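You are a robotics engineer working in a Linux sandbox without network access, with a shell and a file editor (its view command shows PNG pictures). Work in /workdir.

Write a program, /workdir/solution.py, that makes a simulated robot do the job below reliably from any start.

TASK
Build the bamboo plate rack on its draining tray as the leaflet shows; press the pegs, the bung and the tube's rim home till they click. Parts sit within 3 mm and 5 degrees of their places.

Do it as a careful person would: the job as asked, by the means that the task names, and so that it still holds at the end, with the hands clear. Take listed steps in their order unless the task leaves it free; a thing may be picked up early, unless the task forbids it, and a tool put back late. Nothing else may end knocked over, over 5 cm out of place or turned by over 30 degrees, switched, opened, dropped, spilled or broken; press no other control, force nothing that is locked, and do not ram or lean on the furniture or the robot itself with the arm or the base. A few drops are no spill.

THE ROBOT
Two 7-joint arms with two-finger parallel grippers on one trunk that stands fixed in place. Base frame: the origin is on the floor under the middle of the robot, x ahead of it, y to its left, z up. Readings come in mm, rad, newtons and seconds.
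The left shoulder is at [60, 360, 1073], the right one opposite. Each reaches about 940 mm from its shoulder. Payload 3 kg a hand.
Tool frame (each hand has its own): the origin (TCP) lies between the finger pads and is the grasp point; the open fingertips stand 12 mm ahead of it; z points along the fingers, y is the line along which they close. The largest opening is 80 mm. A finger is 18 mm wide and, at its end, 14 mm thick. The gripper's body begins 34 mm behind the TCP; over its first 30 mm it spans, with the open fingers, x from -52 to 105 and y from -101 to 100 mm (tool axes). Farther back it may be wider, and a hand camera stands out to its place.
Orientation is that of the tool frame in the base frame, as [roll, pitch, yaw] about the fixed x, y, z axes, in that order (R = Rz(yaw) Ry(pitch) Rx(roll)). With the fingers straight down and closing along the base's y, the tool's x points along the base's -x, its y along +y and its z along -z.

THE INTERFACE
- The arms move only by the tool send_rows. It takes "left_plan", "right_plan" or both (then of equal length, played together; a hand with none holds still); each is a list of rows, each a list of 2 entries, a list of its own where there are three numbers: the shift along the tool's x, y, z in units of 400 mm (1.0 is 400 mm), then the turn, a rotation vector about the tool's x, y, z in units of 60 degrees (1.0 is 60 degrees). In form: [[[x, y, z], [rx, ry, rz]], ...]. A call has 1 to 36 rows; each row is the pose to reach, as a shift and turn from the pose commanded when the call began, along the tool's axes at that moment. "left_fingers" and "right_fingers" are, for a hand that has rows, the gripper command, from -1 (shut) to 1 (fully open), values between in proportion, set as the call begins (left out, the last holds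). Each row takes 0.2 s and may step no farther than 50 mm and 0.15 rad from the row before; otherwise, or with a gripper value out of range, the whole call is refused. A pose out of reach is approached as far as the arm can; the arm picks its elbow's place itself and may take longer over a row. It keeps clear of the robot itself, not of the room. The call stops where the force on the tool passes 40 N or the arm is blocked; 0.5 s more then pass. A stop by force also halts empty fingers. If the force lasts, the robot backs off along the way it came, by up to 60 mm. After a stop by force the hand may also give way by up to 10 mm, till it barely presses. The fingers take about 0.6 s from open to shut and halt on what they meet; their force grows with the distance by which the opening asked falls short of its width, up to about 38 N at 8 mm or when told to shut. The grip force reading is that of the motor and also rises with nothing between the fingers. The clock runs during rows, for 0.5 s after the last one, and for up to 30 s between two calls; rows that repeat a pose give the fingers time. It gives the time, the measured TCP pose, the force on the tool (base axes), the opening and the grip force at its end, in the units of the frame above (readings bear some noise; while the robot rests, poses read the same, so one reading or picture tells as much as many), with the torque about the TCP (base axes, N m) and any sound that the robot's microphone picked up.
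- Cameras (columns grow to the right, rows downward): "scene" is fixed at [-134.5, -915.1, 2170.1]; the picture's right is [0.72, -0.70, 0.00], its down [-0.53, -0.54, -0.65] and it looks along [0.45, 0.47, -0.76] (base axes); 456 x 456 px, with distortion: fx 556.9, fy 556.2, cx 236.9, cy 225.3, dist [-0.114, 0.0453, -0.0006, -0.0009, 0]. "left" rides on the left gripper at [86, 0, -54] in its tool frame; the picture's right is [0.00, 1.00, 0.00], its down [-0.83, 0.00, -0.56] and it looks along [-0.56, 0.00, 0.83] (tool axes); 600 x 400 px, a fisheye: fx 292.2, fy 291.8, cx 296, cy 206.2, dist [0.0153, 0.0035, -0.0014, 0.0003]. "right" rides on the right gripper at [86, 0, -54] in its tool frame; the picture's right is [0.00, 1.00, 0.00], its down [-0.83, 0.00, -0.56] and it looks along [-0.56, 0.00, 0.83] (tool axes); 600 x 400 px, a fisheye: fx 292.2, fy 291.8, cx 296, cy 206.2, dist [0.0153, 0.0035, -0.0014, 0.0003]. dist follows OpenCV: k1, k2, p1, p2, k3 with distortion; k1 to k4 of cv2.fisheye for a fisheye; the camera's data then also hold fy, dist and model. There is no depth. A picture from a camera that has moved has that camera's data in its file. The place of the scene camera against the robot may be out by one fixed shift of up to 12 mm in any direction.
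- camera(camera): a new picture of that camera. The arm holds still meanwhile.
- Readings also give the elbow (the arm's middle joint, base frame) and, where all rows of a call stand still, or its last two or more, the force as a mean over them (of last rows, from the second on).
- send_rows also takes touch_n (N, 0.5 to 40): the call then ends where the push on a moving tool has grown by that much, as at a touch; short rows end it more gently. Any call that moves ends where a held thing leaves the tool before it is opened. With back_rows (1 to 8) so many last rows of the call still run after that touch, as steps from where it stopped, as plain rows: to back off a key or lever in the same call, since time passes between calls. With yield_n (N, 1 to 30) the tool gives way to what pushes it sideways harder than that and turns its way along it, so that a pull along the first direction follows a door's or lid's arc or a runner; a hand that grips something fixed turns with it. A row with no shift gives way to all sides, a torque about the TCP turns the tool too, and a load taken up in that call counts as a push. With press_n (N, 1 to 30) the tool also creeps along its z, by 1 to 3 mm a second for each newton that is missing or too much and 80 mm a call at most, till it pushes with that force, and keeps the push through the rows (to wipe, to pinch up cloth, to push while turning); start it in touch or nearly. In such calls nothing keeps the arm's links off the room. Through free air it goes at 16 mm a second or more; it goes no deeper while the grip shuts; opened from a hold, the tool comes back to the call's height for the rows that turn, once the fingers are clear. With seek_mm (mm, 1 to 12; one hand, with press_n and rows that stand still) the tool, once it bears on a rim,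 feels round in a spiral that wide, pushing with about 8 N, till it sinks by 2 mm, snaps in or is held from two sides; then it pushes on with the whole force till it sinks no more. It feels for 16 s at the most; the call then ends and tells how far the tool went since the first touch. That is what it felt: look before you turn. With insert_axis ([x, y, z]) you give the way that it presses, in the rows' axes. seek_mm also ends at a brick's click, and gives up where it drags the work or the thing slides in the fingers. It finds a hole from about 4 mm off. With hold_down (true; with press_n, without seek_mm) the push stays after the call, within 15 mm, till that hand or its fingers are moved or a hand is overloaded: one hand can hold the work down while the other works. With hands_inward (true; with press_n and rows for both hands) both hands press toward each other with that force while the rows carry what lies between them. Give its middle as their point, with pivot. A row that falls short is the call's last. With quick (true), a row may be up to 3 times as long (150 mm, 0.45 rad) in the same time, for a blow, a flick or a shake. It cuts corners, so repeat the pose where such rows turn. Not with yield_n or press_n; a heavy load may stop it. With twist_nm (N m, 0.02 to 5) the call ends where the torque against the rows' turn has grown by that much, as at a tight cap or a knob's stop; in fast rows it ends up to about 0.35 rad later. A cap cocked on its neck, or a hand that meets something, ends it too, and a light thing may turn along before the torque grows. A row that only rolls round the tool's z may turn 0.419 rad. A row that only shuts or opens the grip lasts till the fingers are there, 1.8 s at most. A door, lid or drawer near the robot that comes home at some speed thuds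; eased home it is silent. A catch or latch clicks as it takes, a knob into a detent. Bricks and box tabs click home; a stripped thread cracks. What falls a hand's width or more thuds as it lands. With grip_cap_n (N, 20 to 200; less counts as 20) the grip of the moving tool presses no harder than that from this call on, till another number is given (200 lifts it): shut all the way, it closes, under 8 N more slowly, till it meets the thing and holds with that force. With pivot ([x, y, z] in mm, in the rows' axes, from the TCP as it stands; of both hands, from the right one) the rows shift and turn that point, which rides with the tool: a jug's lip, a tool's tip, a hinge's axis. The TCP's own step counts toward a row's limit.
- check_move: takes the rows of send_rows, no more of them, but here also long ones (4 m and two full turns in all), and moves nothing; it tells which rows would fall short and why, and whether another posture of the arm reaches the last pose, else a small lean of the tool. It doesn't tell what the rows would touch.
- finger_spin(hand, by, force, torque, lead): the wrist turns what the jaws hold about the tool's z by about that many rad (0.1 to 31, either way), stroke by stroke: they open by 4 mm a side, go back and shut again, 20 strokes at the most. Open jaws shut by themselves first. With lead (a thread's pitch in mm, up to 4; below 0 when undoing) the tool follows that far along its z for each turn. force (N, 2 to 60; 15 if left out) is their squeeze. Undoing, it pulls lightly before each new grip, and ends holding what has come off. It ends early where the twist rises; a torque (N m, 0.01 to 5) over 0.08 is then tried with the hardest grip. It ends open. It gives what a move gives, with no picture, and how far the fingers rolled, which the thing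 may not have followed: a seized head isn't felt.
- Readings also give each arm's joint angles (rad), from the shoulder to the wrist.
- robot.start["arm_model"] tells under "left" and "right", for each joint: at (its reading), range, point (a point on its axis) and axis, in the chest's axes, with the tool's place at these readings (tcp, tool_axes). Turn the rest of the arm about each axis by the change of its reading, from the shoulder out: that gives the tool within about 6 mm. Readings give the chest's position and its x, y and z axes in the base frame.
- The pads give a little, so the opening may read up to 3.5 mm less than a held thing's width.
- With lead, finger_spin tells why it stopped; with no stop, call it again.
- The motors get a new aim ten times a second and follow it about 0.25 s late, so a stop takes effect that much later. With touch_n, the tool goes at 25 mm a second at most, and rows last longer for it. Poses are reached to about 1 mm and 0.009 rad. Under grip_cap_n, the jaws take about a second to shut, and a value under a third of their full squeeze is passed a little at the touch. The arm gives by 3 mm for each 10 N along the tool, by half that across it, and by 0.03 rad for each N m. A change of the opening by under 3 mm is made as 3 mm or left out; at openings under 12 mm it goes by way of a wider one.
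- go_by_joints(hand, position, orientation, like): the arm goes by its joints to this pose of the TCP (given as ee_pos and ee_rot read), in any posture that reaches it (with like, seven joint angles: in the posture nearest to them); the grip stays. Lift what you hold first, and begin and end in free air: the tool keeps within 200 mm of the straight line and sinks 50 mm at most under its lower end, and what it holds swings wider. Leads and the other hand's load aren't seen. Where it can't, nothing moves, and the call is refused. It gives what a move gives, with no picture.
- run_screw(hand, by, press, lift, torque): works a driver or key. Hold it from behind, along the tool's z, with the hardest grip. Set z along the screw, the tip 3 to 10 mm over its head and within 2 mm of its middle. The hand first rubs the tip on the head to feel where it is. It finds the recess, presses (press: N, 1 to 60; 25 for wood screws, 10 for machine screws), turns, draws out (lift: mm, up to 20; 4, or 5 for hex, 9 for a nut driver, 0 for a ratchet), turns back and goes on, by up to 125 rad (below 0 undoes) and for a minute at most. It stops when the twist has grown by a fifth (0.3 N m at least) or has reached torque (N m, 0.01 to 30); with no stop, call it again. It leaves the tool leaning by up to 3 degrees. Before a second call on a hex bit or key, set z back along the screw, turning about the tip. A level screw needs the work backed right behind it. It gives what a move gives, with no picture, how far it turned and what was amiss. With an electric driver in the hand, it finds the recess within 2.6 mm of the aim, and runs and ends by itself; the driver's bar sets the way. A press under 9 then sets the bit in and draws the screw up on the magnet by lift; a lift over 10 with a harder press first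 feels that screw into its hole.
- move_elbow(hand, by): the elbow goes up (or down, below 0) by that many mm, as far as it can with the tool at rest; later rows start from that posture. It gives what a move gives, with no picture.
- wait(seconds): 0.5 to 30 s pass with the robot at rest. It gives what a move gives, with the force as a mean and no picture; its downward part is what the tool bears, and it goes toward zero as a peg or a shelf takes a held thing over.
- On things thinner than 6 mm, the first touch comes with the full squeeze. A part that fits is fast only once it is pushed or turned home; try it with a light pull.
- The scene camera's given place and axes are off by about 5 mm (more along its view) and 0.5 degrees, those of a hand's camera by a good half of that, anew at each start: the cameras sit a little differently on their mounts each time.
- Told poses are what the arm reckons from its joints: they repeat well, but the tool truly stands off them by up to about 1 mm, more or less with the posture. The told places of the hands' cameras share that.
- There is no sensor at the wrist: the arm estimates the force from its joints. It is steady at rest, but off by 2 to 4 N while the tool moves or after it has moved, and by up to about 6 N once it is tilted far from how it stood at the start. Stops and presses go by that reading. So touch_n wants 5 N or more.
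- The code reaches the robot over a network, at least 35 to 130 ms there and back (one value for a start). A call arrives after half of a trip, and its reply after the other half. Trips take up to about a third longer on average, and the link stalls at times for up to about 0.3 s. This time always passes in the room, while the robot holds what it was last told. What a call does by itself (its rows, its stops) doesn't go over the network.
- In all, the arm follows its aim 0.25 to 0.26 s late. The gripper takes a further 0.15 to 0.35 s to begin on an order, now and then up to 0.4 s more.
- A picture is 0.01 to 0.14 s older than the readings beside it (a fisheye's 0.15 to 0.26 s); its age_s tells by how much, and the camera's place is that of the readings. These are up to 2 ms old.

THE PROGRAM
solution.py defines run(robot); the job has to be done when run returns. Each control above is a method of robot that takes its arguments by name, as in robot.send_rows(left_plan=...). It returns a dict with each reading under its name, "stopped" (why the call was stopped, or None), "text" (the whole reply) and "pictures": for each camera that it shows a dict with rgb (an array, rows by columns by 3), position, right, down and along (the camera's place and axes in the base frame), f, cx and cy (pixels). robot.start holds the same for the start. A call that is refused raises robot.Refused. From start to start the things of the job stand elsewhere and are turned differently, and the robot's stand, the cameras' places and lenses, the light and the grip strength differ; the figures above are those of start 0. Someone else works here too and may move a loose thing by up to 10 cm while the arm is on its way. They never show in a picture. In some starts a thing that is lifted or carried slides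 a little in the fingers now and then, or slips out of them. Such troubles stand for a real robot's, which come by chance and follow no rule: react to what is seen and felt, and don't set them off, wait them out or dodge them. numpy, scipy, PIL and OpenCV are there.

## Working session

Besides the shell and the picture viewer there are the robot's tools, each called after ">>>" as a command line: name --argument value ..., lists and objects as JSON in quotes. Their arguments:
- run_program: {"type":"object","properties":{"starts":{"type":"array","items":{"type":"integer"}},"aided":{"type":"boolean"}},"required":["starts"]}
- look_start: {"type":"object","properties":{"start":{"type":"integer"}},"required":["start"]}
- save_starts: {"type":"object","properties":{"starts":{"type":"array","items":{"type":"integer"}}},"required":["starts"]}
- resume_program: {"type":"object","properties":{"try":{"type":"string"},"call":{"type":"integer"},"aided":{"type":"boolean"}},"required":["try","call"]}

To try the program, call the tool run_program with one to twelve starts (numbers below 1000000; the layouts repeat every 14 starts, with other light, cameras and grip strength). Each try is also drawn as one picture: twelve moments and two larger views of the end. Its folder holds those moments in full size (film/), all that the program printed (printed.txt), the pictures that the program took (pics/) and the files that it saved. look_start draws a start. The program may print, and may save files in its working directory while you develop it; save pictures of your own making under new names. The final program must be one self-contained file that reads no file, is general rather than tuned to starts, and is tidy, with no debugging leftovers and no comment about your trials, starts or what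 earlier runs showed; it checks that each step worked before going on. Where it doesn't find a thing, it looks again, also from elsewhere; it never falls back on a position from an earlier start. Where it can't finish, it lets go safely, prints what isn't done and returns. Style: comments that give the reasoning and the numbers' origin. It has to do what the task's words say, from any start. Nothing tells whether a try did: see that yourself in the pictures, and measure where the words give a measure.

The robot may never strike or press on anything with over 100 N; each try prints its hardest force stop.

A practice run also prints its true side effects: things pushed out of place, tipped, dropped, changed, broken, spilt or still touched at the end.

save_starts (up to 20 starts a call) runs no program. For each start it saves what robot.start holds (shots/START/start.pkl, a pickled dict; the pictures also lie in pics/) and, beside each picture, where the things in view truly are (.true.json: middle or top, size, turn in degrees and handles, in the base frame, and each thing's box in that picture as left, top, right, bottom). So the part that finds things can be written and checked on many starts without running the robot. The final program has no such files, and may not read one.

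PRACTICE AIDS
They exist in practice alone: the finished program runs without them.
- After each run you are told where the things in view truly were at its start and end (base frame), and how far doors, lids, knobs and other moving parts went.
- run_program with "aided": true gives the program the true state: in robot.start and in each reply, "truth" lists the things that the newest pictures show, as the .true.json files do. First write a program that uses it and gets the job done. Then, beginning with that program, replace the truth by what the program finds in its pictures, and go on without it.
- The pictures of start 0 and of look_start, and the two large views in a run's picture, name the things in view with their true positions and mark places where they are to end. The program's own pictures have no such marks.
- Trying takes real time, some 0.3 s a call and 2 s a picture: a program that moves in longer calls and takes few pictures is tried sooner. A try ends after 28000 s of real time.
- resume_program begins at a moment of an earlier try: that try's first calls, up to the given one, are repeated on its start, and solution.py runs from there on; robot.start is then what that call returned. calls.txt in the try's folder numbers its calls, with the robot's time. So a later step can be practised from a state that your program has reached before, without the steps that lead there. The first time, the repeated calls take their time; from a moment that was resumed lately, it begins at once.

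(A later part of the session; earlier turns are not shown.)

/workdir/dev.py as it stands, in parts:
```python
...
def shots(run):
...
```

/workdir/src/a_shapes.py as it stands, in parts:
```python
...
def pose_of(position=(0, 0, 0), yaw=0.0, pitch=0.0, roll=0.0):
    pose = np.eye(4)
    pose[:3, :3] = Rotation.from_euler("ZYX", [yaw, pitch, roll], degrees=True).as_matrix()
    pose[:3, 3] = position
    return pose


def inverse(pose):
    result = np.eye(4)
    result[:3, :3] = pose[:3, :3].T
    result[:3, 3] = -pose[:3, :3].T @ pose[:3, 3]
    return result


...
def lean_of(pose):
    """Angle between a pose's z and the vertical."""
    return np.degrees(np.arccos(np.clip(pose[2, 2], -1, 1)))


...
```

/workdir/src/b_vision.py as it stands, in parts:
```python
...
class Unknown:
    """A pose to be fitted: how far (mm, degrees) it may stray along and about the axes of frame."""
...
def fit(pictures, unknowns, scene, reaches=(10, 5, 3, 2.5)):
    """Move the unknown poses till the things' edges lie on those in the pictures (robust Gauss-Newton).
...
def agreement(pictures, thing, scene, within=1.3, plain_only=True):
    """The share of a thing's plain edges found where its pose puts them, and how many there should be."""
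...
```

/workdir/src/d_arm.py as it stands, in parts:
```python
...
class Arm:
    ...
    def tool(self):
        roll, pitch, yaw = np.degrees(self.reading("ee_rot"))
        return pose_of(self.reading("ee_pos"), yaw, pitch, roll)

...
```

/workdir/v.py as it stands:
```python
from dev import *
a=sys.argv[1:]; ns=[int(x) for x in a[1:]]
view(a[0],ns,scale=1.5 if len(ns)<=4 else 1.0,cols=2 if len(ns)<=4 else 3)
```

```bash
cd /workdir && ./lg 027_start11 | grep -v ' view\|^search\| fits' | sed -n '2,62p' | cut -c1-170
```

```text
plan bung right 0.00 [-0.01 0. 0. ] [-5.92 -0. 0. ] [0. 0. 21.5] [649.11 -12.14 753. ] [0. 0. 1.] True
refit bung True ([-0.72 0.83 -0. ] [0. -0. -0.]) pic31
gripped 20.40 ([0.01 -0.19 0.2 ] [-0.21 -0.11 -0.03])
refit tray True ([0.46 -1.04 0. ] [0. -0. 0.04]) pic37
held bung 0.79 ([1.05 1.99 1.02] [0.07 -0.11 -0. ]) pic37
sight bung ([-0.3 0.33 -0.02] [0.02 -0.01 -0. ]) ([-0.16 0.1 -0. ] [-0. -0. -0.02]) (0.81 31.25) (0.95 151.13) pic37
sight bung ([0.95 0.02 0.03] [0.03 -0.02 -0. ]) ([0.5 -0.13 -0. ] [-0. -0. 0.01]) (0.76 32.34) (0.82 124.89) pic40
 #42 t104.6 send r n14 {'touch_n': 7} p[646.9 -13.5 766.5] F[-0.5 -2. 3.2] q3=-0.18 gap21.1 row 10: TOUCH
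tap bung 2.21 [0. 0.] [-0.27 -0.05]
 #43 t107.3 send r n12 {'touch_n': 15} p[647.8 -12.6 766. ] F[1.1 -0.5 4. ] q3=-0.18 gap20.7 row 11: TOUCH
pressed bung 15 1.71 0
 #44 t110.3 send r n16 {'touch_n': 24} p[647.8 -12.9 765.7] F[0.8 -1.9 4. ] q3=-0.18 gap20.7 row 12: TOUCH
pressed bung 24 1.44 0
 #45 t114.2 send r n20 {'touch_n': 34} p[649.6 -12.8 765.2] F[0.4 -1.3 7.6] q3=-0.17 gap20.7 row 16: TOUCH
pressed bung 34 0.98 0
 #47 t118.0 send r n14 {'touch_n': 7} p[646.1 -12.9 771.9] F[0.2 -2.1 1.7] q3=-0.18 gap20.7 row 7: TOUCH
tap bung 7.62 [-0.55 0.51] [-1. 0.59]
 #49 t121.9 send r n14 {'touch_n': 7} p[647.8 -13.9 770.6] F[0.9 0.3 0.1] q3=-0.18 gap20.7 row 10: TOUCH
tap bung 6.34 [0.09 -1.06] [0.77 -0.35]
 #51 t125.8 send r n14 {'touch_n': 7} p[648.2 -12.5 770.2] F[-1.5 -1.3 0.6] q3=-0.18 gap20.7 row 9: TOUCH
tap bung 5.91 [0.79 1.03] [1.11 0.89]
 #53 t129.0 send r n14 {'touch_n': 7} p[645.2 -13.7 771.8] F[0.3 0.1 2.2] q3=-0.18 gap20.7 row 6: TOUCH
tap bung 7.51 [-1.48 -0.26] [-1.87 -0.32]
 #55 t132.5 send r n14 {'touch_n': 7} p[648.7 -13.6 770.2] F[0.9 -1.7 3.4] q3=-0.17 gap20.7 row 8: TOUCH
tap bung 5.94 [1.41 -0.9 ] [1.67 -0.05]
refit tray True ([0.11 -0.05 0. ] [0. -0. 0.14]) pic58
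held bung 0.93 ([1.47 1.46 1.21] [0.07 -0.13 -0. ]) pic58
sight bung ([0.01 0.25 -0.02] [0.03 -0.01 -0. ]) ([-0.12 0.07 -0. ] [-0. -0. -0.]) (0.92 32.58) (0.95 153.73) pic58
sight bung ([0.79 -0.02 0.05] [0.05 -0.05 -0. ]) ([0.54 -0.17 -0. ] [-0. -0. 0.09]) (0.85 33.11) (0.86 122.82) pic61
 #63 t144.2 send r n14 {'touch_n': 7} p[647.4 -13.4 769.5] F[1. -0.5 -0.1] q3=-0.16 gap20.7 row 10: TOUCH
tap bung 5.24 [0. 0.] [0.58 -0.25]
 #65 t148.3 send r n14 {'touch_n': 7} p[646.7 -13.4 769.6] F[0.8 -1.6 0.7] q3=-0.16 gap20.7 row 10: TOUCH
tap bung 5.34 [-0.55 0.51] [-0.12 -0.25]
 #67 t152.6 send r n14 {'touch_n': 7} p[646.2 -14.9 765.7] F[-1. -1.6 2.2] q3=-0.16 gap20.7 row 11: TOUCH
tap bung 1.44 [0.09 -1.06] [-0.61 -1.77]
 #68 t155.1 send r n12 {'touch_n': 15} p[647. -14.2 765.5] F[0.6 -1.1 2.3] q3=-0.16 gap20.7 row 9: TOUCH
pressed bung 15 1.27 0
 #69 t158.3 send r n16 {'touch_n': 24} p[647.9 -14.2 765.2] F[0.2 -1.1 6.2] q3=-0.16 gap20.7 row 13: TOUCH
pressed bung 24 0.96 0
 #70 t162.7 send r n20 {'touch_n': 34} p[649.9 -13.2 765. ] F[-2.9 -2.4 6. ] q3=-0.16 gap20.7 row 19: TOUCH
pressed bung 34 0.81 0
 #72 t166.4 send r n14 {'touch_n': 7} p[647.7 -11.9 771.4] F[0.1 -1.6 1.3] q3=-0.16 gap20.7 row 7: TOUCH
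tap bung 7.15 [0.79 1.03] [0.94 1.24]
 #74 t169.8 send r n14 {'touch_n': 7} p[645.8 -13. 771.6] F[1.9 -1.1 0.6] q3=-0.16 gap20.7 row 7: TOUCH
tap bung 7.35 [-1.48 -0.26] [-0.96 0.17]
 #76 t173.5 send r n14 {'touch_n': 7} p[649.2 -13.6 770.2] F[-1.2 -1.9 1.1] q3=-0.15 gap20.7 row 9: TOUCH
tap bung 5.96 [1.41 -0.9 ] [2.5 -0.39]
 #78 t177.2 send r n14 {'touch_n': 7} p[646.7 -11.9 771.5] F[-1.9 -2. 1.2] q3=-0.15 gap20.7 row 8: TOUCH
tap bung 7.23 [-0.48 1.77] [-0.26 1.22]
 #80 t180.8 send r n14 {'touch_n': 7} p[646.8 -14.9 772. ] F[0.2 -0.9 0.6] q3=-0.15 gap20.7 row 8: TOUCH
tap bung 7.76 [-0.92 -1.76] [0.1 -1.69]
 #82 t184.4 send r n14 {'touch_n': 7} p[649.3 -13.5 769.8] F[0.6 -3.1 1.6] q3=-0.15 gap20.7 row 9: TOUCH
tap bung 5.56 [1.99 0.73] [2.56 -0.29]
 #84 t188.2 send r n14 {'touch_n': 7} p[645.1 -12.2 771.8] F[0. -1.7 1. ] q3=-0.15 gap20.7 row 8: TOUCH
tap bung 7.54 [-2.08 0.86] [-1.7 0.85]
refit tray True ([-1.11 -0.59 0. ] [0. -0. 0.22]) pic87
held bung 0.95 ([1.52 1.89 1.03] [0.06 -0.12 -0. ]) pic87
sight bung ([-0.03 0.25 -0.03] [0. 0.01 -0. ]) ([-0.12 0.02 -0. ] [-0. -0. 0.04]) (0.88 33.47) (0.96 150.89) pic87
sight bung ([0.57 -0.29 0.05] [0.02 -0.07 -0. ]) ([0.56 -0.2 -0. ] [-0. -0. 0.03]) (0.85 31.40) (0.87 123.33) pic90
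 #92 t200.7 send r n14 {'touch_n': 7} p[649. -13.4 765.4] F[-0.2 -1. 1.8] q3=-0.14 gap20.7 row 14: TOUCH
tap bung 1.15 [0. 0.] [0.75 0.22]
```

```bash
cd /workdir && ./lg 027_start10 | grep -v ' view\|^search' | grep -A28 -m1 '^plan sieve' | cut -c1-170;  ./lg 027_start0 | grep -v ' view\|^search' | grep -A75 -m1 '^plan sieve' | grep -v 'fits tray\|^round\|refit tray'| cut -c1-170
```

```text
plan sieve right 0.51 [150. 27. -0.] [148.01 27. -0. ] [0. 0. 18.78] [851.31 -111.46 748.01] [0. -0. 1.] True
 fits sieve ((1.00 57.02))
refit sieve True ([-0.62 -0.03 -0. ] [-0. -0. -0.]) pic339
gripped 52.20 ([0.3 -0.42 0.46] [0.12 -0.19 0.17])
 fits tray ((0.94 66.80))
refit tray True ([0.11 -0.03 -0. ] [-0. 0. 0.01]) pic345
 fits sieve ((0.19 19.30) (0.36 21.11) (0.34 22.00) (0.19 23.87))
held sieve 0.36 ([0.88 -0.17 -5.2 ] [0. -0.04 0. ]) pic345
sight sieve ([0.25 0.06 0. ] [0.01 -0.01 0. ]) ([-0.01 0.03 -0. ] [0. 0. 0.]) (0.27 21.11) (0.87 66.80) pic345
sight sieve ([1.86 -1.62 -0.02] [0.05 0.06 0. ]) ([0. -0.2 0. ] [-0. -0. -0.02]) (0.80 27.94) (1.00 86.45) pic348
tap sieve -2.02 [0. 0.] [0.1 -0.03]
 #354 t764.8 send r n20 {'touch_n': 10} p[849.4 -108.5 779.8] F[0.5 -1.6 4.3] q3=0.18 gap0.0 row 16: TOUCH
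poked 12.47
TROUBLE the sieve does not lie at the bottom of the socket
 fits tray ((0.95 664.65))
refit tray True ([0.03 -0.04 0. ] [0. -0. -0.03]) pic364
 trace sieve 0.81 [850.44 -113.23 764.9 ] [0.96 -0.13 0.24]
 fits sieve ((0.21 125.18))
 fits sieve ((0.23 121.31) (0.15 150.49) (0.22 125.59))
 trace sieve 0.67 [782.98 25.53 775.19] [0.97 0.16 -0.18]
 fits sieve ((0.04 99.91))
 fits sieve ((0.00 86.63) (0.00 102.59) (0.04 99.88))
 trace sieve 0.56 [862.26 -1.69 765.65] [-0.96 -0.15 -0.23]
 fits sieve ((0.01 100.42))
 fits sieve ((0.01 95.87) (0.01 118.11) (0.00 102.48))
found sieve ((sieve False)) [851.23 -111.81 748.01] [0. -0. 1.] pic364
 fits tray ((0.97 820.48))
refit tray True ([0. 0.6 0. ] [0. -0. 0.03]) pic390
 trace sieve 0.70 [848.02 -107.94 758.56] [0.5 -0.48 0.72]
plan sieve right 1.36 [135. 45. 0.] [-78.56 44.99 0. ] [0. 0. 18.85] [775.31 -229.61 748.03] [-0. 0. 1.] True
 fits sieve ((1.00 77.23))
refit sieve True ([1.34 -1.09 -0. ] [-0. -0. 0.]) pic359
gripped 52.20 ([-0.76 -0.44 0.3 ] [-0.28 -0.08 -0.22])
 #363 t767.1 send r n20 p[921.7 -425.8 814.6] F[0.1 -1.1 -0.7] q3=-0.12 gap0.0 row 5: the held thing left the tool; the commanded pose is now the measured one
SLIPPED sieve [921.73 -426.34 744.71]
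TROUBLE the sieve slipped out of the fingers
 fits holder ((0.94 757.47))
refit holder True ([0.7 0.66 0. ] [0. -0. -0.48]) pic372
 trace sieve 0.98 [923.33 -425.61 746.39] [0.08 0.03 1. ]
 fits sieve ((0.91 155.93))
 fits sieve ((0.90 151.92) (0.69 153.98) (0.90 154.10))
found sieve ((sieve True)) [922.83 -426.23 744.5 ] [-0. 0. 1.] pic372
TROUBLE no hand can take the sieve
 fits holder ((0.93 758.14))
refit holder True ([0.04 0.04 0. ] [0. -0. 0.02]) pic381
 trace sieve 0.98 [922.82 -426.46 745.68] [0.01 -0.01 1. ]
 fits sieve ((0.89 151.18))
 fits sieve ((0.89 150.45) (0.68 151.25) (0.89 150.25))
found sieve ((sieve True)) [922.73 -425.93 744.5 ] [-0. -0. 1.] pic381
plan sieve right 2.12 [141.18 45. 0. ] [-78.56 44.99 0. ] [0. 0. 18.85] [775.31 -229.61 748.03] [-0. -0. 1.] True
 fits sieve ((1.00 76.88))
refit sieve True ([1.16 0.05 -0. ] [0. -0. 0.]) pic383
gripped 52.10 ([-0.29 0.27 0.06] [0.06 -0.08 -0.02])
 #387 t807.0 send r n20 p[866.9 -396.6 796.4] F[-0.3 -0.4 -0.3] q3=-0.15 gap0.0 row 13: the held thing left the tool; the commanded pose is now the measured one
SLIPPED sieve [867.13 -396.72 744.66]
TROUBLE the sieve slipped out of the fingers
 fits holder ((0.94 975.83))
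refit holder True ([-0.13 0.06 0. ] [0. -0. -0.06]) pic396
 trace sieve 0.99 [879.91 -416.54 745.93] [0.07 -0.06 1. ]
 fits sieve ((0.93 164.67))
 fits sieve ((0.92 159.48) (0.75 159.75) (0.93 164.23))
found sieve ((sieve True)) [879.44 -416.64 744.5 ] [-0. -0. 1.] pic396
plan sieve right 0.41 [122.29 27. 0. ] [101.44 27.01 -0. ] [0. 0. 18.78] [775.31 -229.61 748.03] [0. -0. 1.] True
 fits sieve ((1.00 57.30))
refit sieve True ([1.17 -0.16 -0. ] [-0. -0. 0.]) pic398
gripped 52.40 ([-0.07 -0.32 -0.06] [-0.08 -0.01 0.2 ])
 fits sieve ((0.04 25.98) (0.14 21.91) (0.19 21.00) (0.13 15.00))
held sieve 0.13 ([0.27 0.01 -15.01] [-0. -0.02 0. ]) pic404
sight sieve ([0.69 0.24 -0. ] [0.03 -0.01 -0. ]) ([-0.08 -0.05 0. ] [0. -0. -0.03]) (0.04 25.98) (0.97 77.23) pic404
sight sieve ([2.79 -1.08 -0. ] [0.01 0.05 -0. ]) ([-0.07 -0.47 0. ] [-0. -0. -0.05]) (0.93 27.00) (1.00 84.00) pic407
 #409 t843.5 send r n10 {'touch_n': 7} p[774.9 -225.8 779.1] F[0. 0.4 1.7] q3=0.07 gap52.4 row 10: TOUCH
tap sieve 0.78 [0. 0.] [-0.17 -0.85]
 #414 t855.0 send r n3 {'touch_n': 10} p[775.9 -223.2 767.3] F[-0.4 0.3 0.8] q3=0.06 gap0.0 row 3: TOUCH
poked -0.10
plan tube right 0.06 [120.12 20. -0. ] [116.29 20.01 0. ] [0. 0. 94.35] [775.49 -228.68 805.03] [0. -0. 1.] True
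 fits tube ((0.85 111.50))
refit tube True ([1.25 -0.7 -0. ] [0. 0. 0.]) pic417
gripped 53.40 ([0.28 -0.21 -0.05] [0.07 0.11 0.05])
 fits tube ((0.86 57.02) (0.87 58.76) (0.53 71.76) (0.43 71.95))
held tube 0.86 ([-0.08 0.68 -0.92] [0.21 -0.05 -0. ]) pic423
sight tube ([-0.02 0.02 -0.02] [0.01 0.01 -0. ]) ([-0.04 -0.01 0. ] [-0. -0. 0.]) (0.86 57.02) (0.93 114.47) pic423
sight tube ([-0.02 0.01 -0.02] [0.1 0.03 0. ]) ([0.23 -0. -0. ] [0. 0. -0.07]) (0.45 51.95) (0.97 158.93) pic426
 #428 t882.5 send r n16 {'touch_n': 7} p[776.6 -229.1 847.8] F[0.8 -1.6 0.6] q3=0.15 gap53.4 row 16: TOUCH
tap tube 0.75 [0. 0.] [0.53 0.55]
placed tube 1.24 ([0.53 0.33 -0.87] [-0.06 0.1 -0. ]) 0.54 pic431
plan rim right 0.00 [90.23 0. 0. ] [71.37 0.01 -0. ] [0. 0. 14.] [776.18 -228.91 854.53] [-0. -0. 1.] True
 fits rim ((0.97 208.23))
refit rim True ([-0.93 -1.08 0. ] [-0. -0. -0.16]) pic433
gripped 58.90 ([0.06 0.45 0.4 ] [0.03 0.23 0.08])
 fits rim ((0.97 131.96) (0.33 132.57) (0.31 127.98) (0.25 134.60))
held rim 0.97 ([0.23 -0.91 0.26] [0. -0.29 0.06]) pic439
sight rim ([-0.02 -0.1 -0.02] [-0.02 -0.08 0.02]) ([-0.13 -0.23 -0. ] [0. -0. -0.07]) (0.96 132.13) (0.90 166.10) pic439
sight rim ([0.3 0.25 0.06] [-0.04 -0.26 -0.02]) ([-0.22 0.04 -0. ] [0. -0. 0.01]) (0.87 132.96) (0.90 137.48) pic442
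tap rim 1.23 [0. 0.] [0.58 0.11]
 #445 t917.8 send r n12 {'touch_n': 15} p[776.5 -229.2 862.2] F[2.2 0.9 2.9] q3=0.15 gap58.9 heard: snap | row 11: TOUCH
pressed rim 15 0.13 1
```

```bash
cd /workdir && ./lg 024_start11 | grep -v ' view\|^search\| fits' | sed -n '2,22p' | cut -c1-190; for r in runs/02[2-7]*; do grep -h -A0 'gripped\|pressed bung' $r/log.txt | grep -B1 -m4 'pressed bung' | grep -v '^--' | awk '{printf "%s ", ($1=="gripped")? "G"$2 : $3":"$4":"$5}'; grep -m1 'plan bung.*True' $r/log.txt | cut -c1-90;  done; grep -m3 'grasp_force\|^   #4[2-5] ' runs/027_start11/log.txt | cut -c1-400; ./py v.py 027_start11 31 37 40 58
```

```text
plan bung right 0.00 [-0.03 0. 0. ] [0. 0. 21.5] True
refit bung ([-0.33 1.22 -0. ] [-0. -0. -0.]) (1.00) pic31
gripped 19.60 ([-0. 0.13 0.1 ] [0.02 0.11 0.06])
refit tray ([1.11 -0.5 0. ] [-0. -0. 0.1]) (0.81) pic38
sight bung ([2.62 -0.83 0.03] [0.09 0.17 -0. ]) ([-0.37 0.01 0. ] [0. -0. -0.01]) (0.82 29.11) (0.80 88.00) pic38
ready ([-0.21 0.2 -10.93] [0.09 0.17 -0.23])
 #40 t102.5 send r n12 {'touch_n': 7} p[651. -12.8 767.2] F[-0.3 -2.1 2.1] q3=0.20 gap20.4 row 12: TOUCH
lowered bung 2.83 ([-0.31 -0.25 2.82] [-0.09 0.17 0.34])
 #41 t104.9 send r n13 {'touch_n': 15} p[651.5 -12.5 767.2] F[1.2 -1.8 2.4] q3=0.20 gap20.4 row 9: TOUCH
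pressed bung 15 2.83 0
 #42 t108.0 send r n17 {'touch_n': 24} p[651.3 -13.2 765.8] F[2.2 0.4 2.5] q3=0.20 gap20.4 heard: snap | row 12: TOUCH
pressed bung 24 1.43 1
refit tray ([0.02 0.16 0. ] [0. -0. 0.02]) (0.91) pic45
placed bung 1.06 ([0.88 -0.43 -0.15] [0.22 0.08 0. ]) (0.95 40.34) pic45
pull 1.40 left [-42.5 -11.39 0. ] [-40. -93.5 19.98]
refit tray ([-3.08 0.18 0. ] [0. 0. 0.01]) (1.00) pic50
gripped 3.00 ([-0.12 -0.47 0.02] [-0.14 0.1 -0.27])
refit tray ([-0.17 0.6 0. ] [0. 0. 0.11]) (1.00) pic57
plan foot right 1.51 [53.28 -0. 0. ] [-62. 0. 22.5] True
refit foot ([-0.79 1.76 -0. ] [-0. 0. -0.09]) (0.98) pic62
gripped 19.20 ([-0.45 -0.03 -0.6 ] [-0.09 0. -0.12])
15:2.15:0 24:1.15:1 plan bung right 0.04 [74.97 -0.    0.  ] [ 0.   0.  21.5] True
15:2.22:0 24:1.02:1 plan bung right 0.00 [0.02 0.   0.  ] [ 0.   0.  21.5] True
15:3.24:0 24:1.54:1 plan bung right 0.11 [30.02 27.   -0.  ] [ 0.    0.   24.28] True
15:2.57:0 24:1.47:1 plan bung right 0.00 [ 0.02 -0.    0.  ] [ 0.   0.  21.5] True
15:3.18:0 24:3.08:0 34:1.28:1 plan bung right 0.00 [-0.01  0.    0.  ] [ 0.   0.  21.5] True
15:2.48:0 24:1.08:1 plan bung right 0.00 [-0.05  0.    0.  ] [ 0.   0.  21.5] True
15:2.83:0 24:1.43:1 plan bung right 0.00 [-0.03  0.    0.  ] [ 0.   0.  21.5] True
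15:2.42:0 24:1.12:1 plan bung left 0.00 [-210.02   -0.     -0.  ] [ 0.   0.  21.5] True
15:2.97:0 24:1.77:1 plan bung left 0.11 [ 0. 27.  0.] [ 0.    0.   24.28] True
15:3.10:0 24:2.00:1 plan bung right 0.00 [-0.01  0.    0.  ] [ 0.   0.  21.5] True
15:2.75:0 24:1.55:1 plan bung right 0.16 [75.01 27.    0.  ] [ 0.    0.   24.28] True
15:2.21:0 24:1.91:0 34:-0.08:1 plan bung right 0.11 [30.01 27.   -0.  ] [44.1 27.   0. ] [ 0.    0.   24.28] [ 707.88 -18
15:-2.42:1 plan bung right 0.11 [135.01  27.    -0.  ] [134.1  27.    0. ] [ 0.    0.   24.28] [ 707.
15:-0.78:0 24:-2.27:1 plan bung right 0.17 [150.  27.   0.] [203.68  27.    -0.  ] [ 0.    0.   24.28] [776.86  
15:2.07:0 24:0.48:1 plan bung right 0.00 [-0.01  0.    0.  ] [-3.76  0.   -0.  ] [ 0.   0.  21.5] [ 692.66 -20
15:2.08:0 24:0.68:1 plan bung right 0.06 [89.99 20.   -0.  ] [87.5 20.   0. ] [ 0.    0.   23.85] [ 764.   -12
15:1.71:0 24:1.44:0 34:0.98:0 15:1.27:0 plan bung right 0.00 [-0.01  0.    0.  ] [-5.92 -0.    0.  ] [ 0.   0.  21.5] [649.11 -12.
15:2.80:0 24:1.49:1 plan bung left 0.00 [-135.01    0.     -0.  ] [-141.82    0.      0.  ] [ 0.   0.  21.5] [
15:2.98:0 24:1.28:1 plan bung left 0.11 [-180.   27.    0.] [-180.32   27.      0.  ] [ 0.    0.   24.28] [848
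15:2.69:0 24:2.49:0 34:0.80:1 plan bung right 0.00 [-0.  0.  0.] [-4.41  0.   -0.  ] [ 0.   0.  21.5] [ 760.13 -230.78  
   #42 t104.6 send r n14 {'touch_n': 7} p[646.9 -13.5 766.5] F[-0.5 -2.   3.2] q3=-0.18 gap21.1 stopped in row 10 (right hand): TOUCH
   #43 t107.3 send r n12 {'touch_n': 15} p[647.8 -12.6 766. ] F[ 1.1 -0.5  4. ] q3=-0.18 gap20.7 stopped in row 11 (right hand): TOUCH
   #44 t110.3 send r n16 {'touch_n': 24} p[647.8 -12.9 765.7] F[ 0.8 -1.9  4. ] q3=-0.18 gap20.7 stopped in row 12 (right hand): TOUCH
```

View /workdir/tmp/a.png

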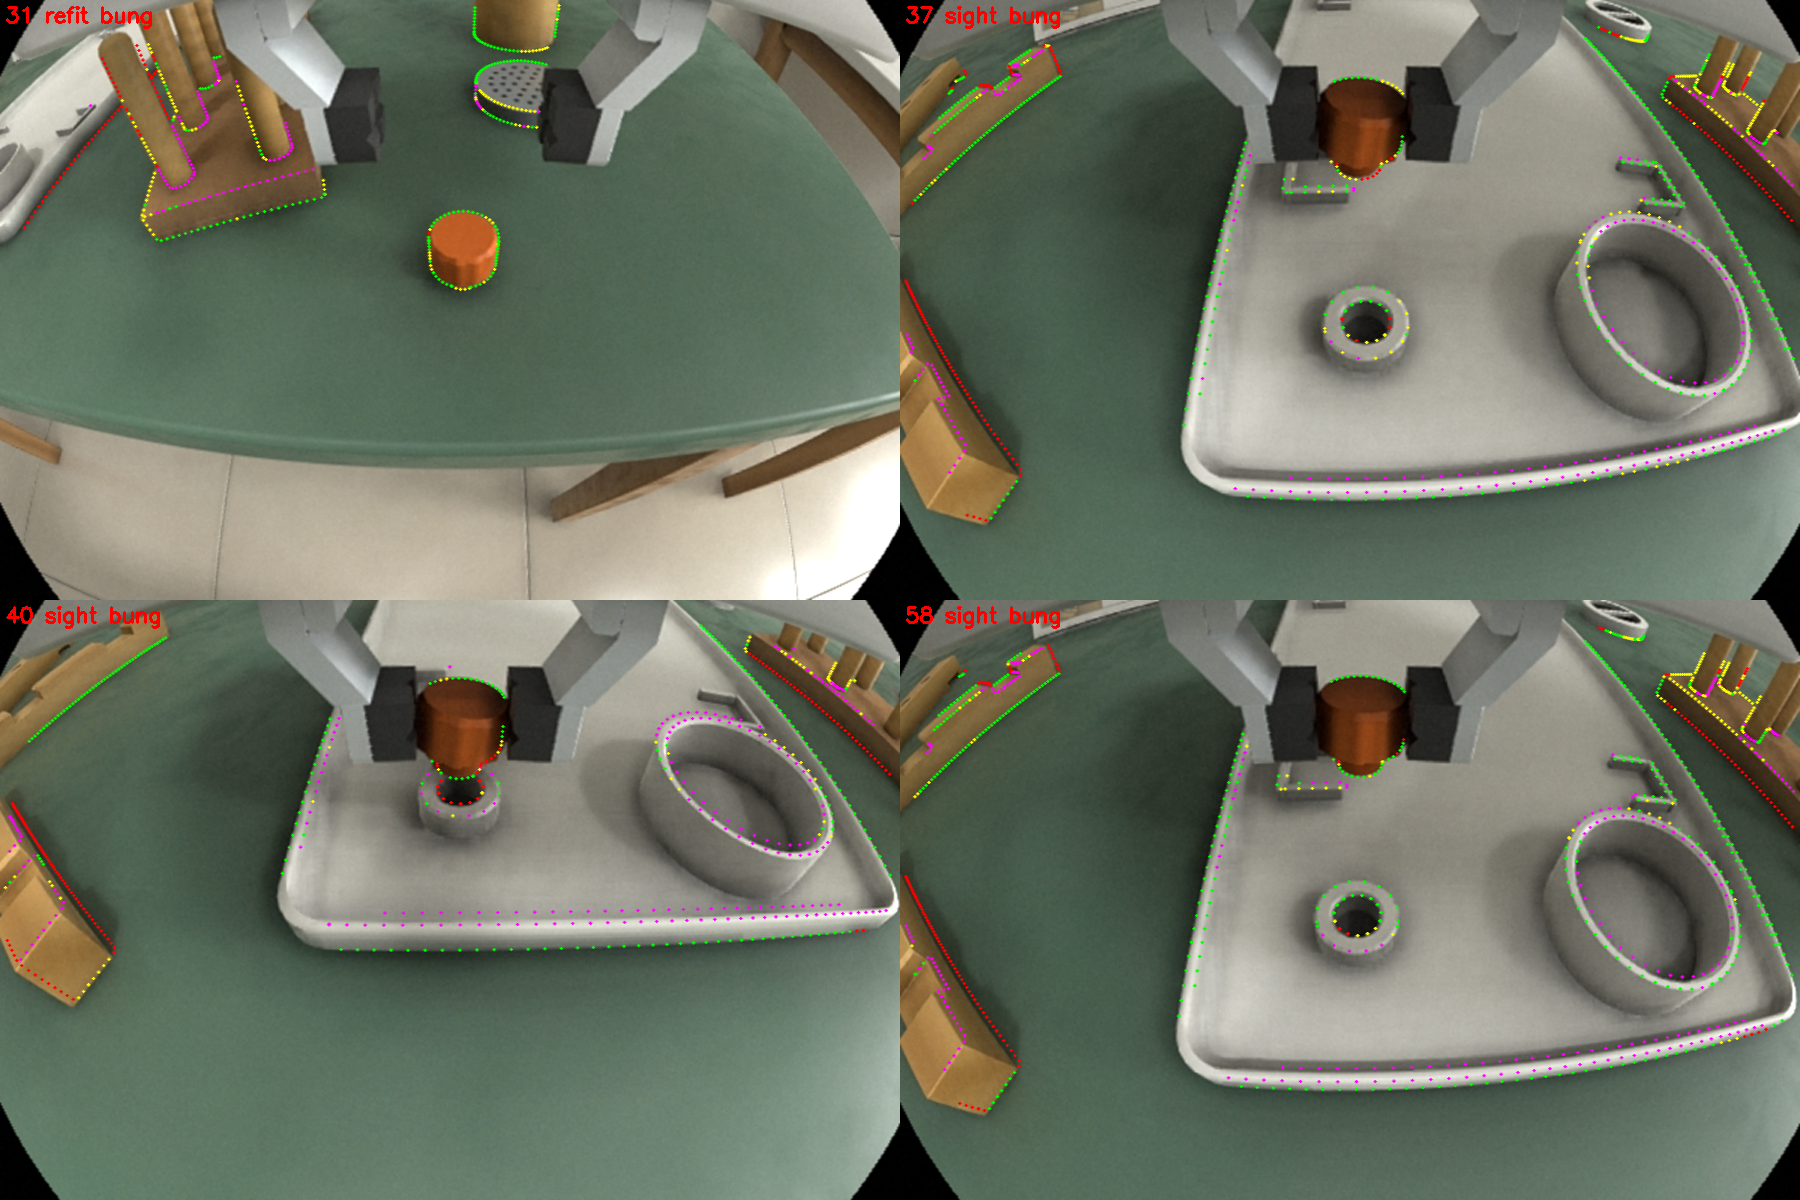

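```bash
cd /workdir && cat > tmp/t_lean.py <<'EOF'
from dev import *
for run in sys.argv[2:]:
    for p in [p for p in shots(run) if p.what=='held' and p.kind==sys.argv[1]][:4]:
        t=[t for t in p.scene if t.held][0]; before=t.pose
        fit([p],[Unknown(t,3.0,10.0,p.tool@pose_of())],p.scene,(6,4,3,2.5))
        print(run,p.number,'axis in tool',np.degrees((inverse(p.tool)@t.pose)[:3,2])[:2],'lean %.1f'%lean_of(t.pose),'shift',(t.pose-before)[:3,3],agreement([p],t,p.scene))
EOF
./py tmp/t_lean.py bung 027_start11 027_start0 027_start5 027_start6 027_start7 027_start10 026_start2 026_start9; ./lg 027_start11 | grep -v ' view\|^search\| fits\|^ #\|^tap\|^sight\|^refit tray\|^round' | grep -A42 -m1 'TROUBLE' | cut -c1-200
```

```text
027_start11 37 axis in tool [ 4.26 -3.35] lean 5.7 shift [ 2.17  0.54 -0.74] (np.float64(1.0), np.float64(30.060862707591635))
027_start11 58 axis in tool [ 1.31 -1.29] lean 1.7 shift [ 0.98  0.32 -0.28] (np.float64(1.0), np.float64(28.832648898853417))
027_start11 87 axis in tool [ 1.48 -0.01] lean 1.6 shift [ 1.12  0.1  -0.37] (np.float64(0.9188089936009618), np.float64(31.933333868560695))
027_start11 131 axis in tool [1.21 0.21] lean 1.3 shift [ 1.01  0.14 -0.4 ] (np.float64(0.894267615803956), np.float64(31.881202878026176))
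027_start0 36 axis in tool [4.18 0.37] lean 4.3 shift [ 1.76 -0.55 -0.81] (np.float64(0.9274749277846039), np.float64(28.7143550563747))
027_start5 38 axis in tool [3.98 0.81] lean 4.1 shift [-2.15 -1.4  -1.24] (np.float64(1.0), np.float64(26.6345534726239))
027_start6 38 axis in tool [3.24 1.29] lean 3.6 shift [ 1.57 -0.1  -0.73] (np.float64(0.9754706861345225), np.float64(28.075327553999625))
027_start6 53 axis in tool [28.1  -0.28] lean 2.3 shift [-1.01 -0.25 -0.83] (np.float64(0.9410334151208493), np.float64(28.223401520052978))
027_start7 36 axis in tool [ 4.57 -0.42] lean 4.6 shift [ 2.3  -0.28 -1.09] (np.float64(1.0), np.float64(26.5216727528854))
027_start10 36 axis in tool [20.71  0.27] lean 1.4 shift [ 0.46  0.87 -0.69] (np.float64(1.0), np.float64(26.56112586289293))
026_start2 37 axis in tool [26.35  0.61] lean 0.7 shift [0.13 0.31 0.4 ] (np.float64(0.9625766942624804), np.float64(26.34732949289127))
026_start9 39 axis in tool [25.77  0.59] lean 0.3 shift [0.19 0.16 0.54] (np.float64(1.0), np.float64(27.783049657397314))
TROUBLE the bung does not go in
held bung 0.91 ([0.08 0.64 -1.3 ] [0.01 0.02 0. ]) pic191
down bung -0.20 ([-0.05 -0.33 -0.2 ] [-0.29 -0.09 -0.11])
refit foot True ([-0.24 1.19 -0. ] [-0. 0. 0.04]) pic204
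 trace bung 0.90 [700.1 79.84 749.94] [-0.26 -0.09 0.96]
found bung ((bung True)) [699.41 79.61 756.87] [0.08 -0.02 -1. ] pic204
plan bung left 6.09 [-148.5 -30.11 0. ] [60. 43. 0.] [2.94 -0.66 7. ] [620. 280. 750.51] [0.98 -0.22 -0. ] False
refit bung True ([0.3 1.63 -0.01] [-0. 0. 0.]) pic209
gripped 19.60 ([0.69 0.24 -0.73] [-0.15 -0.03 0.09])
held bung 0.20 ([0.26 0.01 -0.84] [0.01 0.02 -0. ]) pic215
down bung 0.17 ([3.89 -1.36 1.7 ] [-2.66 -11.7 0.07])
plan bung right 1.76 [60. -30. -0.] [210. 48. 0.] [5.87 -1.32 19. ] [620. 280. 750.] [0. -0. 1.] False
refit bung True ([0.37 1.63 -1.83] [-0.02 0. -0. ]) pic223
gripped 19.60 ([-0.15 -0.18 0.1 ] [0.13 -0.08 0.06])
held bung 1.00 ([-0.21 -1.82 -0.19] [-0. -0.01 0.02]) pic229
down bung -6.05 ([-0.15 0.23 -4.89] [-2.75 -11.59 0.06])
plan bung left 0.00 [-137.25 -0. 0. ] [-140.65 -0. 0. ] [0. 0. 21.5] [659.97 -6.91 753. ] [0. 0. 1.] True
refit bung True ([-4.9 2.86 -0. ] [0. -0. -0.19]) pic238
gripped 19.60 ([0.02 0.2 0.1 ] [0.09 -0.11 0.16])
held bung 0.46 ([0.33 0.19 0.07] [0.01 -0.03 0. ]) pic244
held bung 0.45 ([0.28 0.17 0.06] [0.01 -0.02 0. ]) pic262
held bung 0.42 ([0.33 0.46 -0.06] [0.01 -0.01 0. ]) pic288
held bung 0.44 ([0.15 0.5 -0.18] [0.02 -0. 0. ]) pic326
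TROUBLE the bung does not go in
held bung 0.36 ([0.49 -0.24 0.29] [-0. -0.03 0. ]) pic381
down bung -0.31 ([-0.44 -0.1 -0.31] [-0. -0.03 0.34])
 trace bung 0.85 [744.45 120.98 751.88] [-0.02 0.03 -1. ]
found bung ((bung True)) [744.54 121.38 750. ] [-0. 0. -1.] pic394
plan bung left 8.04 [-160.23 50. 0. ] [-150. -28. 0.] [0.98 -2.84 1. ] [660. 320. 750.5] [0.32 -0.95 0. ] False
refit bung True ([0.28 -0.11 -0. ] [-0. -0. 0.]) pic396
gripped 19.60 ([0.14 0.42 0.16] [0.19 0.02 0.11])
held bung 0.88 ([-1.02 -1.51 -0.61] [0.05 -0.02 0.01]) pic401
down bung -0.55 ([1.19 -3.16 1.29] [-11.37 -3.61 0.19])
plan bung left 2.17 [30. -30. 0.] [-120. 48. 0.] [1.95 -5.68 16. ] [660. 320. 750.] [0. -0. 1.] False
refit bung True ([0.44 0.15 -0.66] [-0.01 0.04 -0. ]) pic408
gripped 20.00 ([0.31 -0.45 -0.06] [-0.04 0.21 -0.24])
TROUBLE the arm fell short of its way
TROUBLE the arm fell short of its way
TROUBLE the arm fell short of its way
TROUBLE the arm fell short of its way
TROUBLE the arm fell short of its way
```

```bash
cd /workdir && ./lg 027_start7 | grep -v ' view\|^search\| fits\|^ #' | grep -A36 -m1 '^plan rail' | cut -c1-200;  ./lg 027_start7 | grep '^plan [rf]\|^placed\|^held rail' | cut -c1-200
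```

```text
plan rail left 2.26 [0.13 0. 0. ] [-79.12 0. 12. ] [-75. 0. 18.] [825.35 -57.47 764.51] [-0. -0. 1.] True
refit rail True ([-2.76 0.81 -0. ] [0. 0. -0.11]) pic91
gripped 21.80 ([-0.09 0.23 0.5 ] [0.02 0.23 0.11])
refit tray True ([-2.04 -4.24 -0. ] [-0. -0. 0.06]) pic97
held rail 1.00 ([2.87 -0.59 -0.56] [-0.06 0.14 -0.15]) pic97
sight rail ([0.56 -0.03 -0.03] [-0.1 -0.08 -0.03]) ([-0.16 -0.02 -0. ] [-0. -0. -0.09]) (0.99 75.17) (0.61 121.42) pic97
tap rail 12.32 [0. 0.] [-0.17 -0.42]
tap rail 12.22 [-0.55 0.51] [-0.57 0.08]
tap rail 6.15 [0.09 -1.06] [-0.14 -1.1 ]
tap rail 12.58 [0.79 1.03] [1.01 0.71]
tap rail 11.79 [-1.48 -0.26] [-1.26 -0.33]
tap rail 9.10 [1.41 -0.9 ] [2.22 -0.88]
refit tray True ([-1.41 -1.29 -0. ] [0. -0. -0.06]) pic113
held rail 0.98 ([2.64 -0.45 -0.85] [-0.07 0.22 -0.07]) pic113
sight rail ([0.62 0. 0.12] [-0.1 -0.1 -0.01]) ([0.03 -0.01 -0. ] [0. -0. -0.02]) (0.94 73.82) (0.56 128.43) pic113
tap rail 12.02 [0. 0.] [0.09 -0.61]
tap rail 12.53 [-0.55 0.51] [0.23 -0. ]
tap rail 12.17 [0.09 -1.06] [0.63 -1.34]
tap rail 12.29 [0.79 1.03] [1.26 -0.08]
tap rail 12.73 [-1.48 -0.26] [-0.63 -0.07]
tap rail 12.34 [1.41 -0.9 ] [1.05 -1.26]
tap rail 12.30 [-0.48 1.77] [0.04 1.39]
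tap rail 12.04 [-0.92 -1.76] [-0.85 -1.7 ]
tap rail 12.09 [1.99 0.73] [2.77 0.67]
tap rail 11.71 [-2.08 0.86] [-1.63 1.16]
refit tray True ([0.27 -0.34 -0. ] [0. -0. 0.14]) pic137
held rail 0.98 ([2.62 -0.28 -0.84] [-0.08 0.29 -0.02]) pic137
sight rail ([0.49 0.02 0.02] [-0.1 -0.08 0.01]) ([0.13 -0.02 -0. ] [0. -0. -0.02]) (0.96 74.48) (0.57 127.36) pic137
tap rail 11.88 [0. 0.] [0.31 -0.79]
tap rail 11.93 [-0.55 0.51] [-0.3 -0.12]
tap rail 12.59 [0.09 -1.06] [0.87 -1.36]
tap rail 12.22 [0.79 1.03] [1.15 0.93]
tap rail 12.26 [-1.48 -0.26] [-0.49 0.03]
tap rail 11.84 [1.41 -0.9 ] [1.5 -1.27]
tap rail 12.91 [-0.48 1.77] [-0.92 1.88]
tap rail 12.58 [-0.92 -1.76] [-0.38 -2.34]
tap rail 12.37 [1.99 0.73] [2.29 0.98]
plan foot left 0.74 [-178.98 20. -0. ] [-171.56 19.88 -6.38] [15. -0. 22.35] [766.88 29.9 755.5 ] [-0. -0. 1.] True
placed foot 1.37 ([0.88 -0.59 -0.3 ] [0.06 0.18 0.25]) 0.89 pic69
plan foot right 0.24 [3.19 0. 0. ] [10.75 0. -0. ] [-62. 0. 20.] [801.68 -158.22 755.5 ] [-0. -0. 1.] True
placed foot 0.90 ([0.09 0.27 0.24] [0.3 -0.1 0.41]) 0.88 pic88
plan rail left 2.26 [0.13 0. 0. ] [-79.12 0. 12. ] [-75. 0. 18.] [825.35 -57.47 764.51] [-0. -0. 1.] True
held rail 1.00 ([2.87 -0.59 -0.56] [-0.06 0.14 -0.15]) pic97
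held rail 0.98 ([2.64 -0.45 -0.85] [-0.07 0.22 -0.07]) pic113
held rail 0.98 ([2.62 -0.28 -0.84] [-0.08 0.29 -0.02]) pic137
held rail 1.00 ([2.89 -0.3 0. ] [-0.07 -0.23 -0.01]) pic173
held rail 1.00 ([1.71 1.04 -0.58] [-0.07 -0. 0.06]) pic225
plan rail left 1.88 [-0.04 0. 0. ] [-78.89 -0. 12. ] [-75. 0. 18.] [818.13 -56.22 764.51] [0. -0. 1.] True
held rail 0.99 ([2.77 -0.42 -0.53] [-0.08 0.04 -0.03]) pic246
held rail 0.99 ([2.83 -0.74 -0.73] [-0.08 -0.06 -0.06]) pic262
held rail 1.00 ([2.82 -0.56 -0.74] [-0.08 0.03 0.06]) pic286
held rail 1.00 ([2.87 -0.7 -0.5 ] [-0.06 -0.06 0.11]) pic322
held rail 0.99 ([2.17 1.91 -1.08] [-0.09 0.07 0.21]) pic375
plan rail right 1.48 [210.15 27. -0. ] [-75.43 26.83 6.73] [75. 0. 20.78] [814.19 -55.31 764.51] [0. -0. 1.] True
held rail 0.74 ([1.89 1.5 -1.22] [-0.01 -1.08 0.51]) pic400
placed rail 0.95 ([-0.5 -0.29 0.18] [-0.04 0.05 0.22]) 0.93 pic406
plan rail left 0.18 [-149.38 -0. 0. ] [-78.3 -0.01 -0. ] [45. -0. 18.] [740.66 -72.78 764.51] [-0. 0. 1.] True
held rail 0.83 ([-0.3 -0.1 -0.49] [-0.02 0.12 -0.01]) pic416
placed rail 0.74 ([-0.48 -0.14 0.02] [0.03 -0.06 -0.18]) 0.89 pic422
placed tube 0.96 ([0.06 0.05 -0.85] [-0.12 -0.08 -0. ]) 0.48 pic783
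plan rim right 0.06 [140.43 20. 0. ] [132.13 20.01 0.01] [0. 0. 16.35] [844.59 -213.45 854.53] [0. -0. 1.] True
```

```bash
cd /workdir && ./lg 027_start5 | grep -v ' view\|^search\| fits\|^ #\|^round' | grep -A32 -m1 '^SLIPPED' | cut -c1-200;  ./lg 027_start5 | grep -v ' view\|^search\| fits\|^ #\|^round' | grep -B5 -A24 -m1 'tap peg 21' | cut -c1-200; ./lg 027_start5 | grep -B3 -m1 'something is in' | cut -c1-200
```

```text
SLIPPED rail [809.22 116.96 752.31]
TROUBLE the rail slipped out of the fingers
refit tray True ([0.96 -1. 0. ] [0. 0. -0.16]) pic107
 trace rail 1.00 [855.54 128.02 752.31] [0.12 -0.99 0.02]
found rail ((rail True)) [855.36 126.72 751.01] [0. 0. 1.] pic107
plan rail left 1.30 [96.74 40. -0. ] [-96.93 40. -0. ] [-75. 0. 20.98] [667.01 84.51 764.51] [-0. 0. 1.] True
refit rail True ([-1.22 -0.58 0. ] [0. -0. 0.03]) pic111
TROUBLE something is in the way of the fingers
refit tray True ([-0.01 0.17 0. ] [0. 0. 0.08]) pic124
 trace rail 1.00 [855.37 128.77 751.62] [-0.12 0.99 -0. ]
found rail ((rail True)) [855.5 126.62 751.01] [0. 0. 1.] pic124
plan rail left 1.60 [96.73 40. -0. ] [-96.85 40. -0. ] [-75. 0. 20.98] [667.13 84.46 764.51] [-0. 0. 1.] True
refit rail True ([-1.21 -0.66 -0. ] [0. -0. 0.04]) pic128
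TROUBLE something is in the way of the fingers
refit tray True ([0.11 0.22 0. ] [0. 0. -0.01]) pic141
 trace rail 0.99 [855.71 126.37 751.4 ] [0.12 -0.99 0. ]
found rail ((rail True)) [855.55 126.54 751.01] [0. 0. 1.] pic141
plan rail left 1.71 [96.74 34. -0. ] [-96.86 34. -0. ] [-60. 0. 20.98] [667.34 84.33 764.51] [-0. 0. 1.] True
refit rail True ([-1.14 -0.67 0. ] [0. 0. -0.]) pic145
TROUBLE something is in the way of the fingers
refit tray True ([-0.03 -0.22 0. ] [0. 0. -0.05]) pic158
 trace rail 1.00 [856.51 126.55 750.79] [-0.12 0.99 -0. ]
found rail ((rail True)) [855.62 126.63 751.01] [0. 0. 1.] pic158
plan rail left 1.60 [96.73 40. -0. ] [-96.91 40. -0. ] [-75. 0. 20.98] [667.16 84.41 764.51] [-0. 0. 1.] True
refit rail True ([-1.16 -0.84 -0. ] [0. 0. 0.02]) pic162
TROUBLE something is in the way of the fingers
refit tray True ([0.09 0.07 0. ] [0. 0. 0.02]) pic175
 trace rail 1.00 [856.5 126.85 750.88] [-0.12 0.99 0. ]
found rail ((rail True)) [855.51 126.61 751.01] [-0. -0. 1.] pic175
plan rail left 2.67 [96.74 34. -0. ] [-96.89 34. -0. ] [45. 0. 20.98] [667.21 84.3 764.52] [0. -0. 1.] True
refit rail True ([1.26 0.65 0. ] [-0. 0. 0.02]) pic179
gripped 21.60 ([-0.53 -0.16 -0.5 ] [0.06 -0.2 -0.04])
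refit tray True ([-1.56 0.87 -0. ] [0. -0. 0.11]) pic185
gripped 12.00 ([-0.01 0.42 0.37] [-0. 0.11 -0.06])
refit tray True ([0.14 0.09 0. ] [0. -0. 0.07]) pic333
held peg 0.54 ([-0.06 -2.11 -0.28] [-0.16 0.01 -0. ]) pic333
sight peg ([1.65 -0.75 -0.02] [0.14 0.14 -0. ]) ([-0.25 0.05 -0. ] [-0. -0. -0.05]) (0.53 34.66) (0.85 155.02) pic333
sight peg ([1.09 0.08 -0.01] [-0.07 0.04 0. ]) ([0.25 -0.21 0. ] [0. -0. -0.08]) (0.48 15.03) (0.91 139.50) pic336
tap peg 21.60 [5.96 -0.7 ] [6.05 -1.02]
refit tray True ([-1.13 0.19 0. ] [0. -0. 0.05]) pic341
held peg 0.49 ([-0.96 -1.47 -0.03] [-0.07 0.1 0. ]) pic341
sight peg ([-0.18 -0.14 -0. ] [-0.02 -0.02 0. ]) ([-0.18 0.65 -0. ] [-0. -0. 0.02]) (0.44 34.10) (0.83 183.03) pic341
sight peg ([0.12 0.32 -0. ] [0.1 0.06 0. ]) ([-0.22 -0.41 -0. ] [-0. -0. -0.07]) (0.67 15.46) (0.84 163.88) pic344
tap peg 9.79 [5.96 -0.7 ] [6.03 -0.29]
tap peg 11.80 [0. 0.] [0.56 -0.15]
tap peg 11.90 [-0.55 0.51] [-0.22 1.44]
tap peg 12.00 [0.09 -1.06] [-0.03 -0.69]
tap peg 12.01 [0.79 1.03] [0.7 0.87]
tap peg 12.20 [-1.48 -0.26] [-1.6 -0.31]
tap peg 11.80 [1.41 -0.9 ] [2.01 -0.52]
tap peg 11.90 [-0.48 1.77] [-0.15 2.41]
tap peg 12.11 [-0.92 -1.76] [-1.02 -1.17]
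tap peg 11.90 [1.99 0.73] [2.15 0.54]
tap peg 12.00 [-2.08 0.86] [-1.45 0.94]
refit tray True ([-0.59 0.38 0. ] [0. -0. -0.06]) pic369
held peg 0.30 ([-0.01 -1.5 -0.57] [-0.01 0.04 -0. ]) pic369
sight peg ([-0.31 -0.67 -0. ] [-0.01 -0. -0. ]) ([0.12 0.37 -0. ] [-0. -0. -0.05]) (0.41 36.68) (0.83 152.87) pic369
sight peg ([0.81 0.75 -0.02] [0.07 0.2 0. ]) ([-0.1 -0.4 -0. ] [-0. -0. -0.04]) (0.68 15.00) (0.84 159.55) pic372
tap peg 11.61 [5.96 -0.72] [6.37 -0.48]
tap peg 12.00 [0. 0.] [0.5 -0.06]
tap peg 11.99 [-0.55 0.51] [-0.37 0.89]
tap peg 11.90 [0.09 -1.06] [0.17 -0.73]
tap peg 11.99 [0.79 1.03] [1.17 1.53]
plan rail left 1.30 [96.74 40. -0. ] [-96.93 40. -0. ] [-75. 0. 20.98] [667.01 84.51 764.51] [-0. 0. 1.] True
 fits rail ((0.80 295.39) (0.80 295.39))
refit rail True ([-1.22 -0.58 0. ] [0. -0. 0.03]) pic111
TROUBLE something is in the way of the fingers
```

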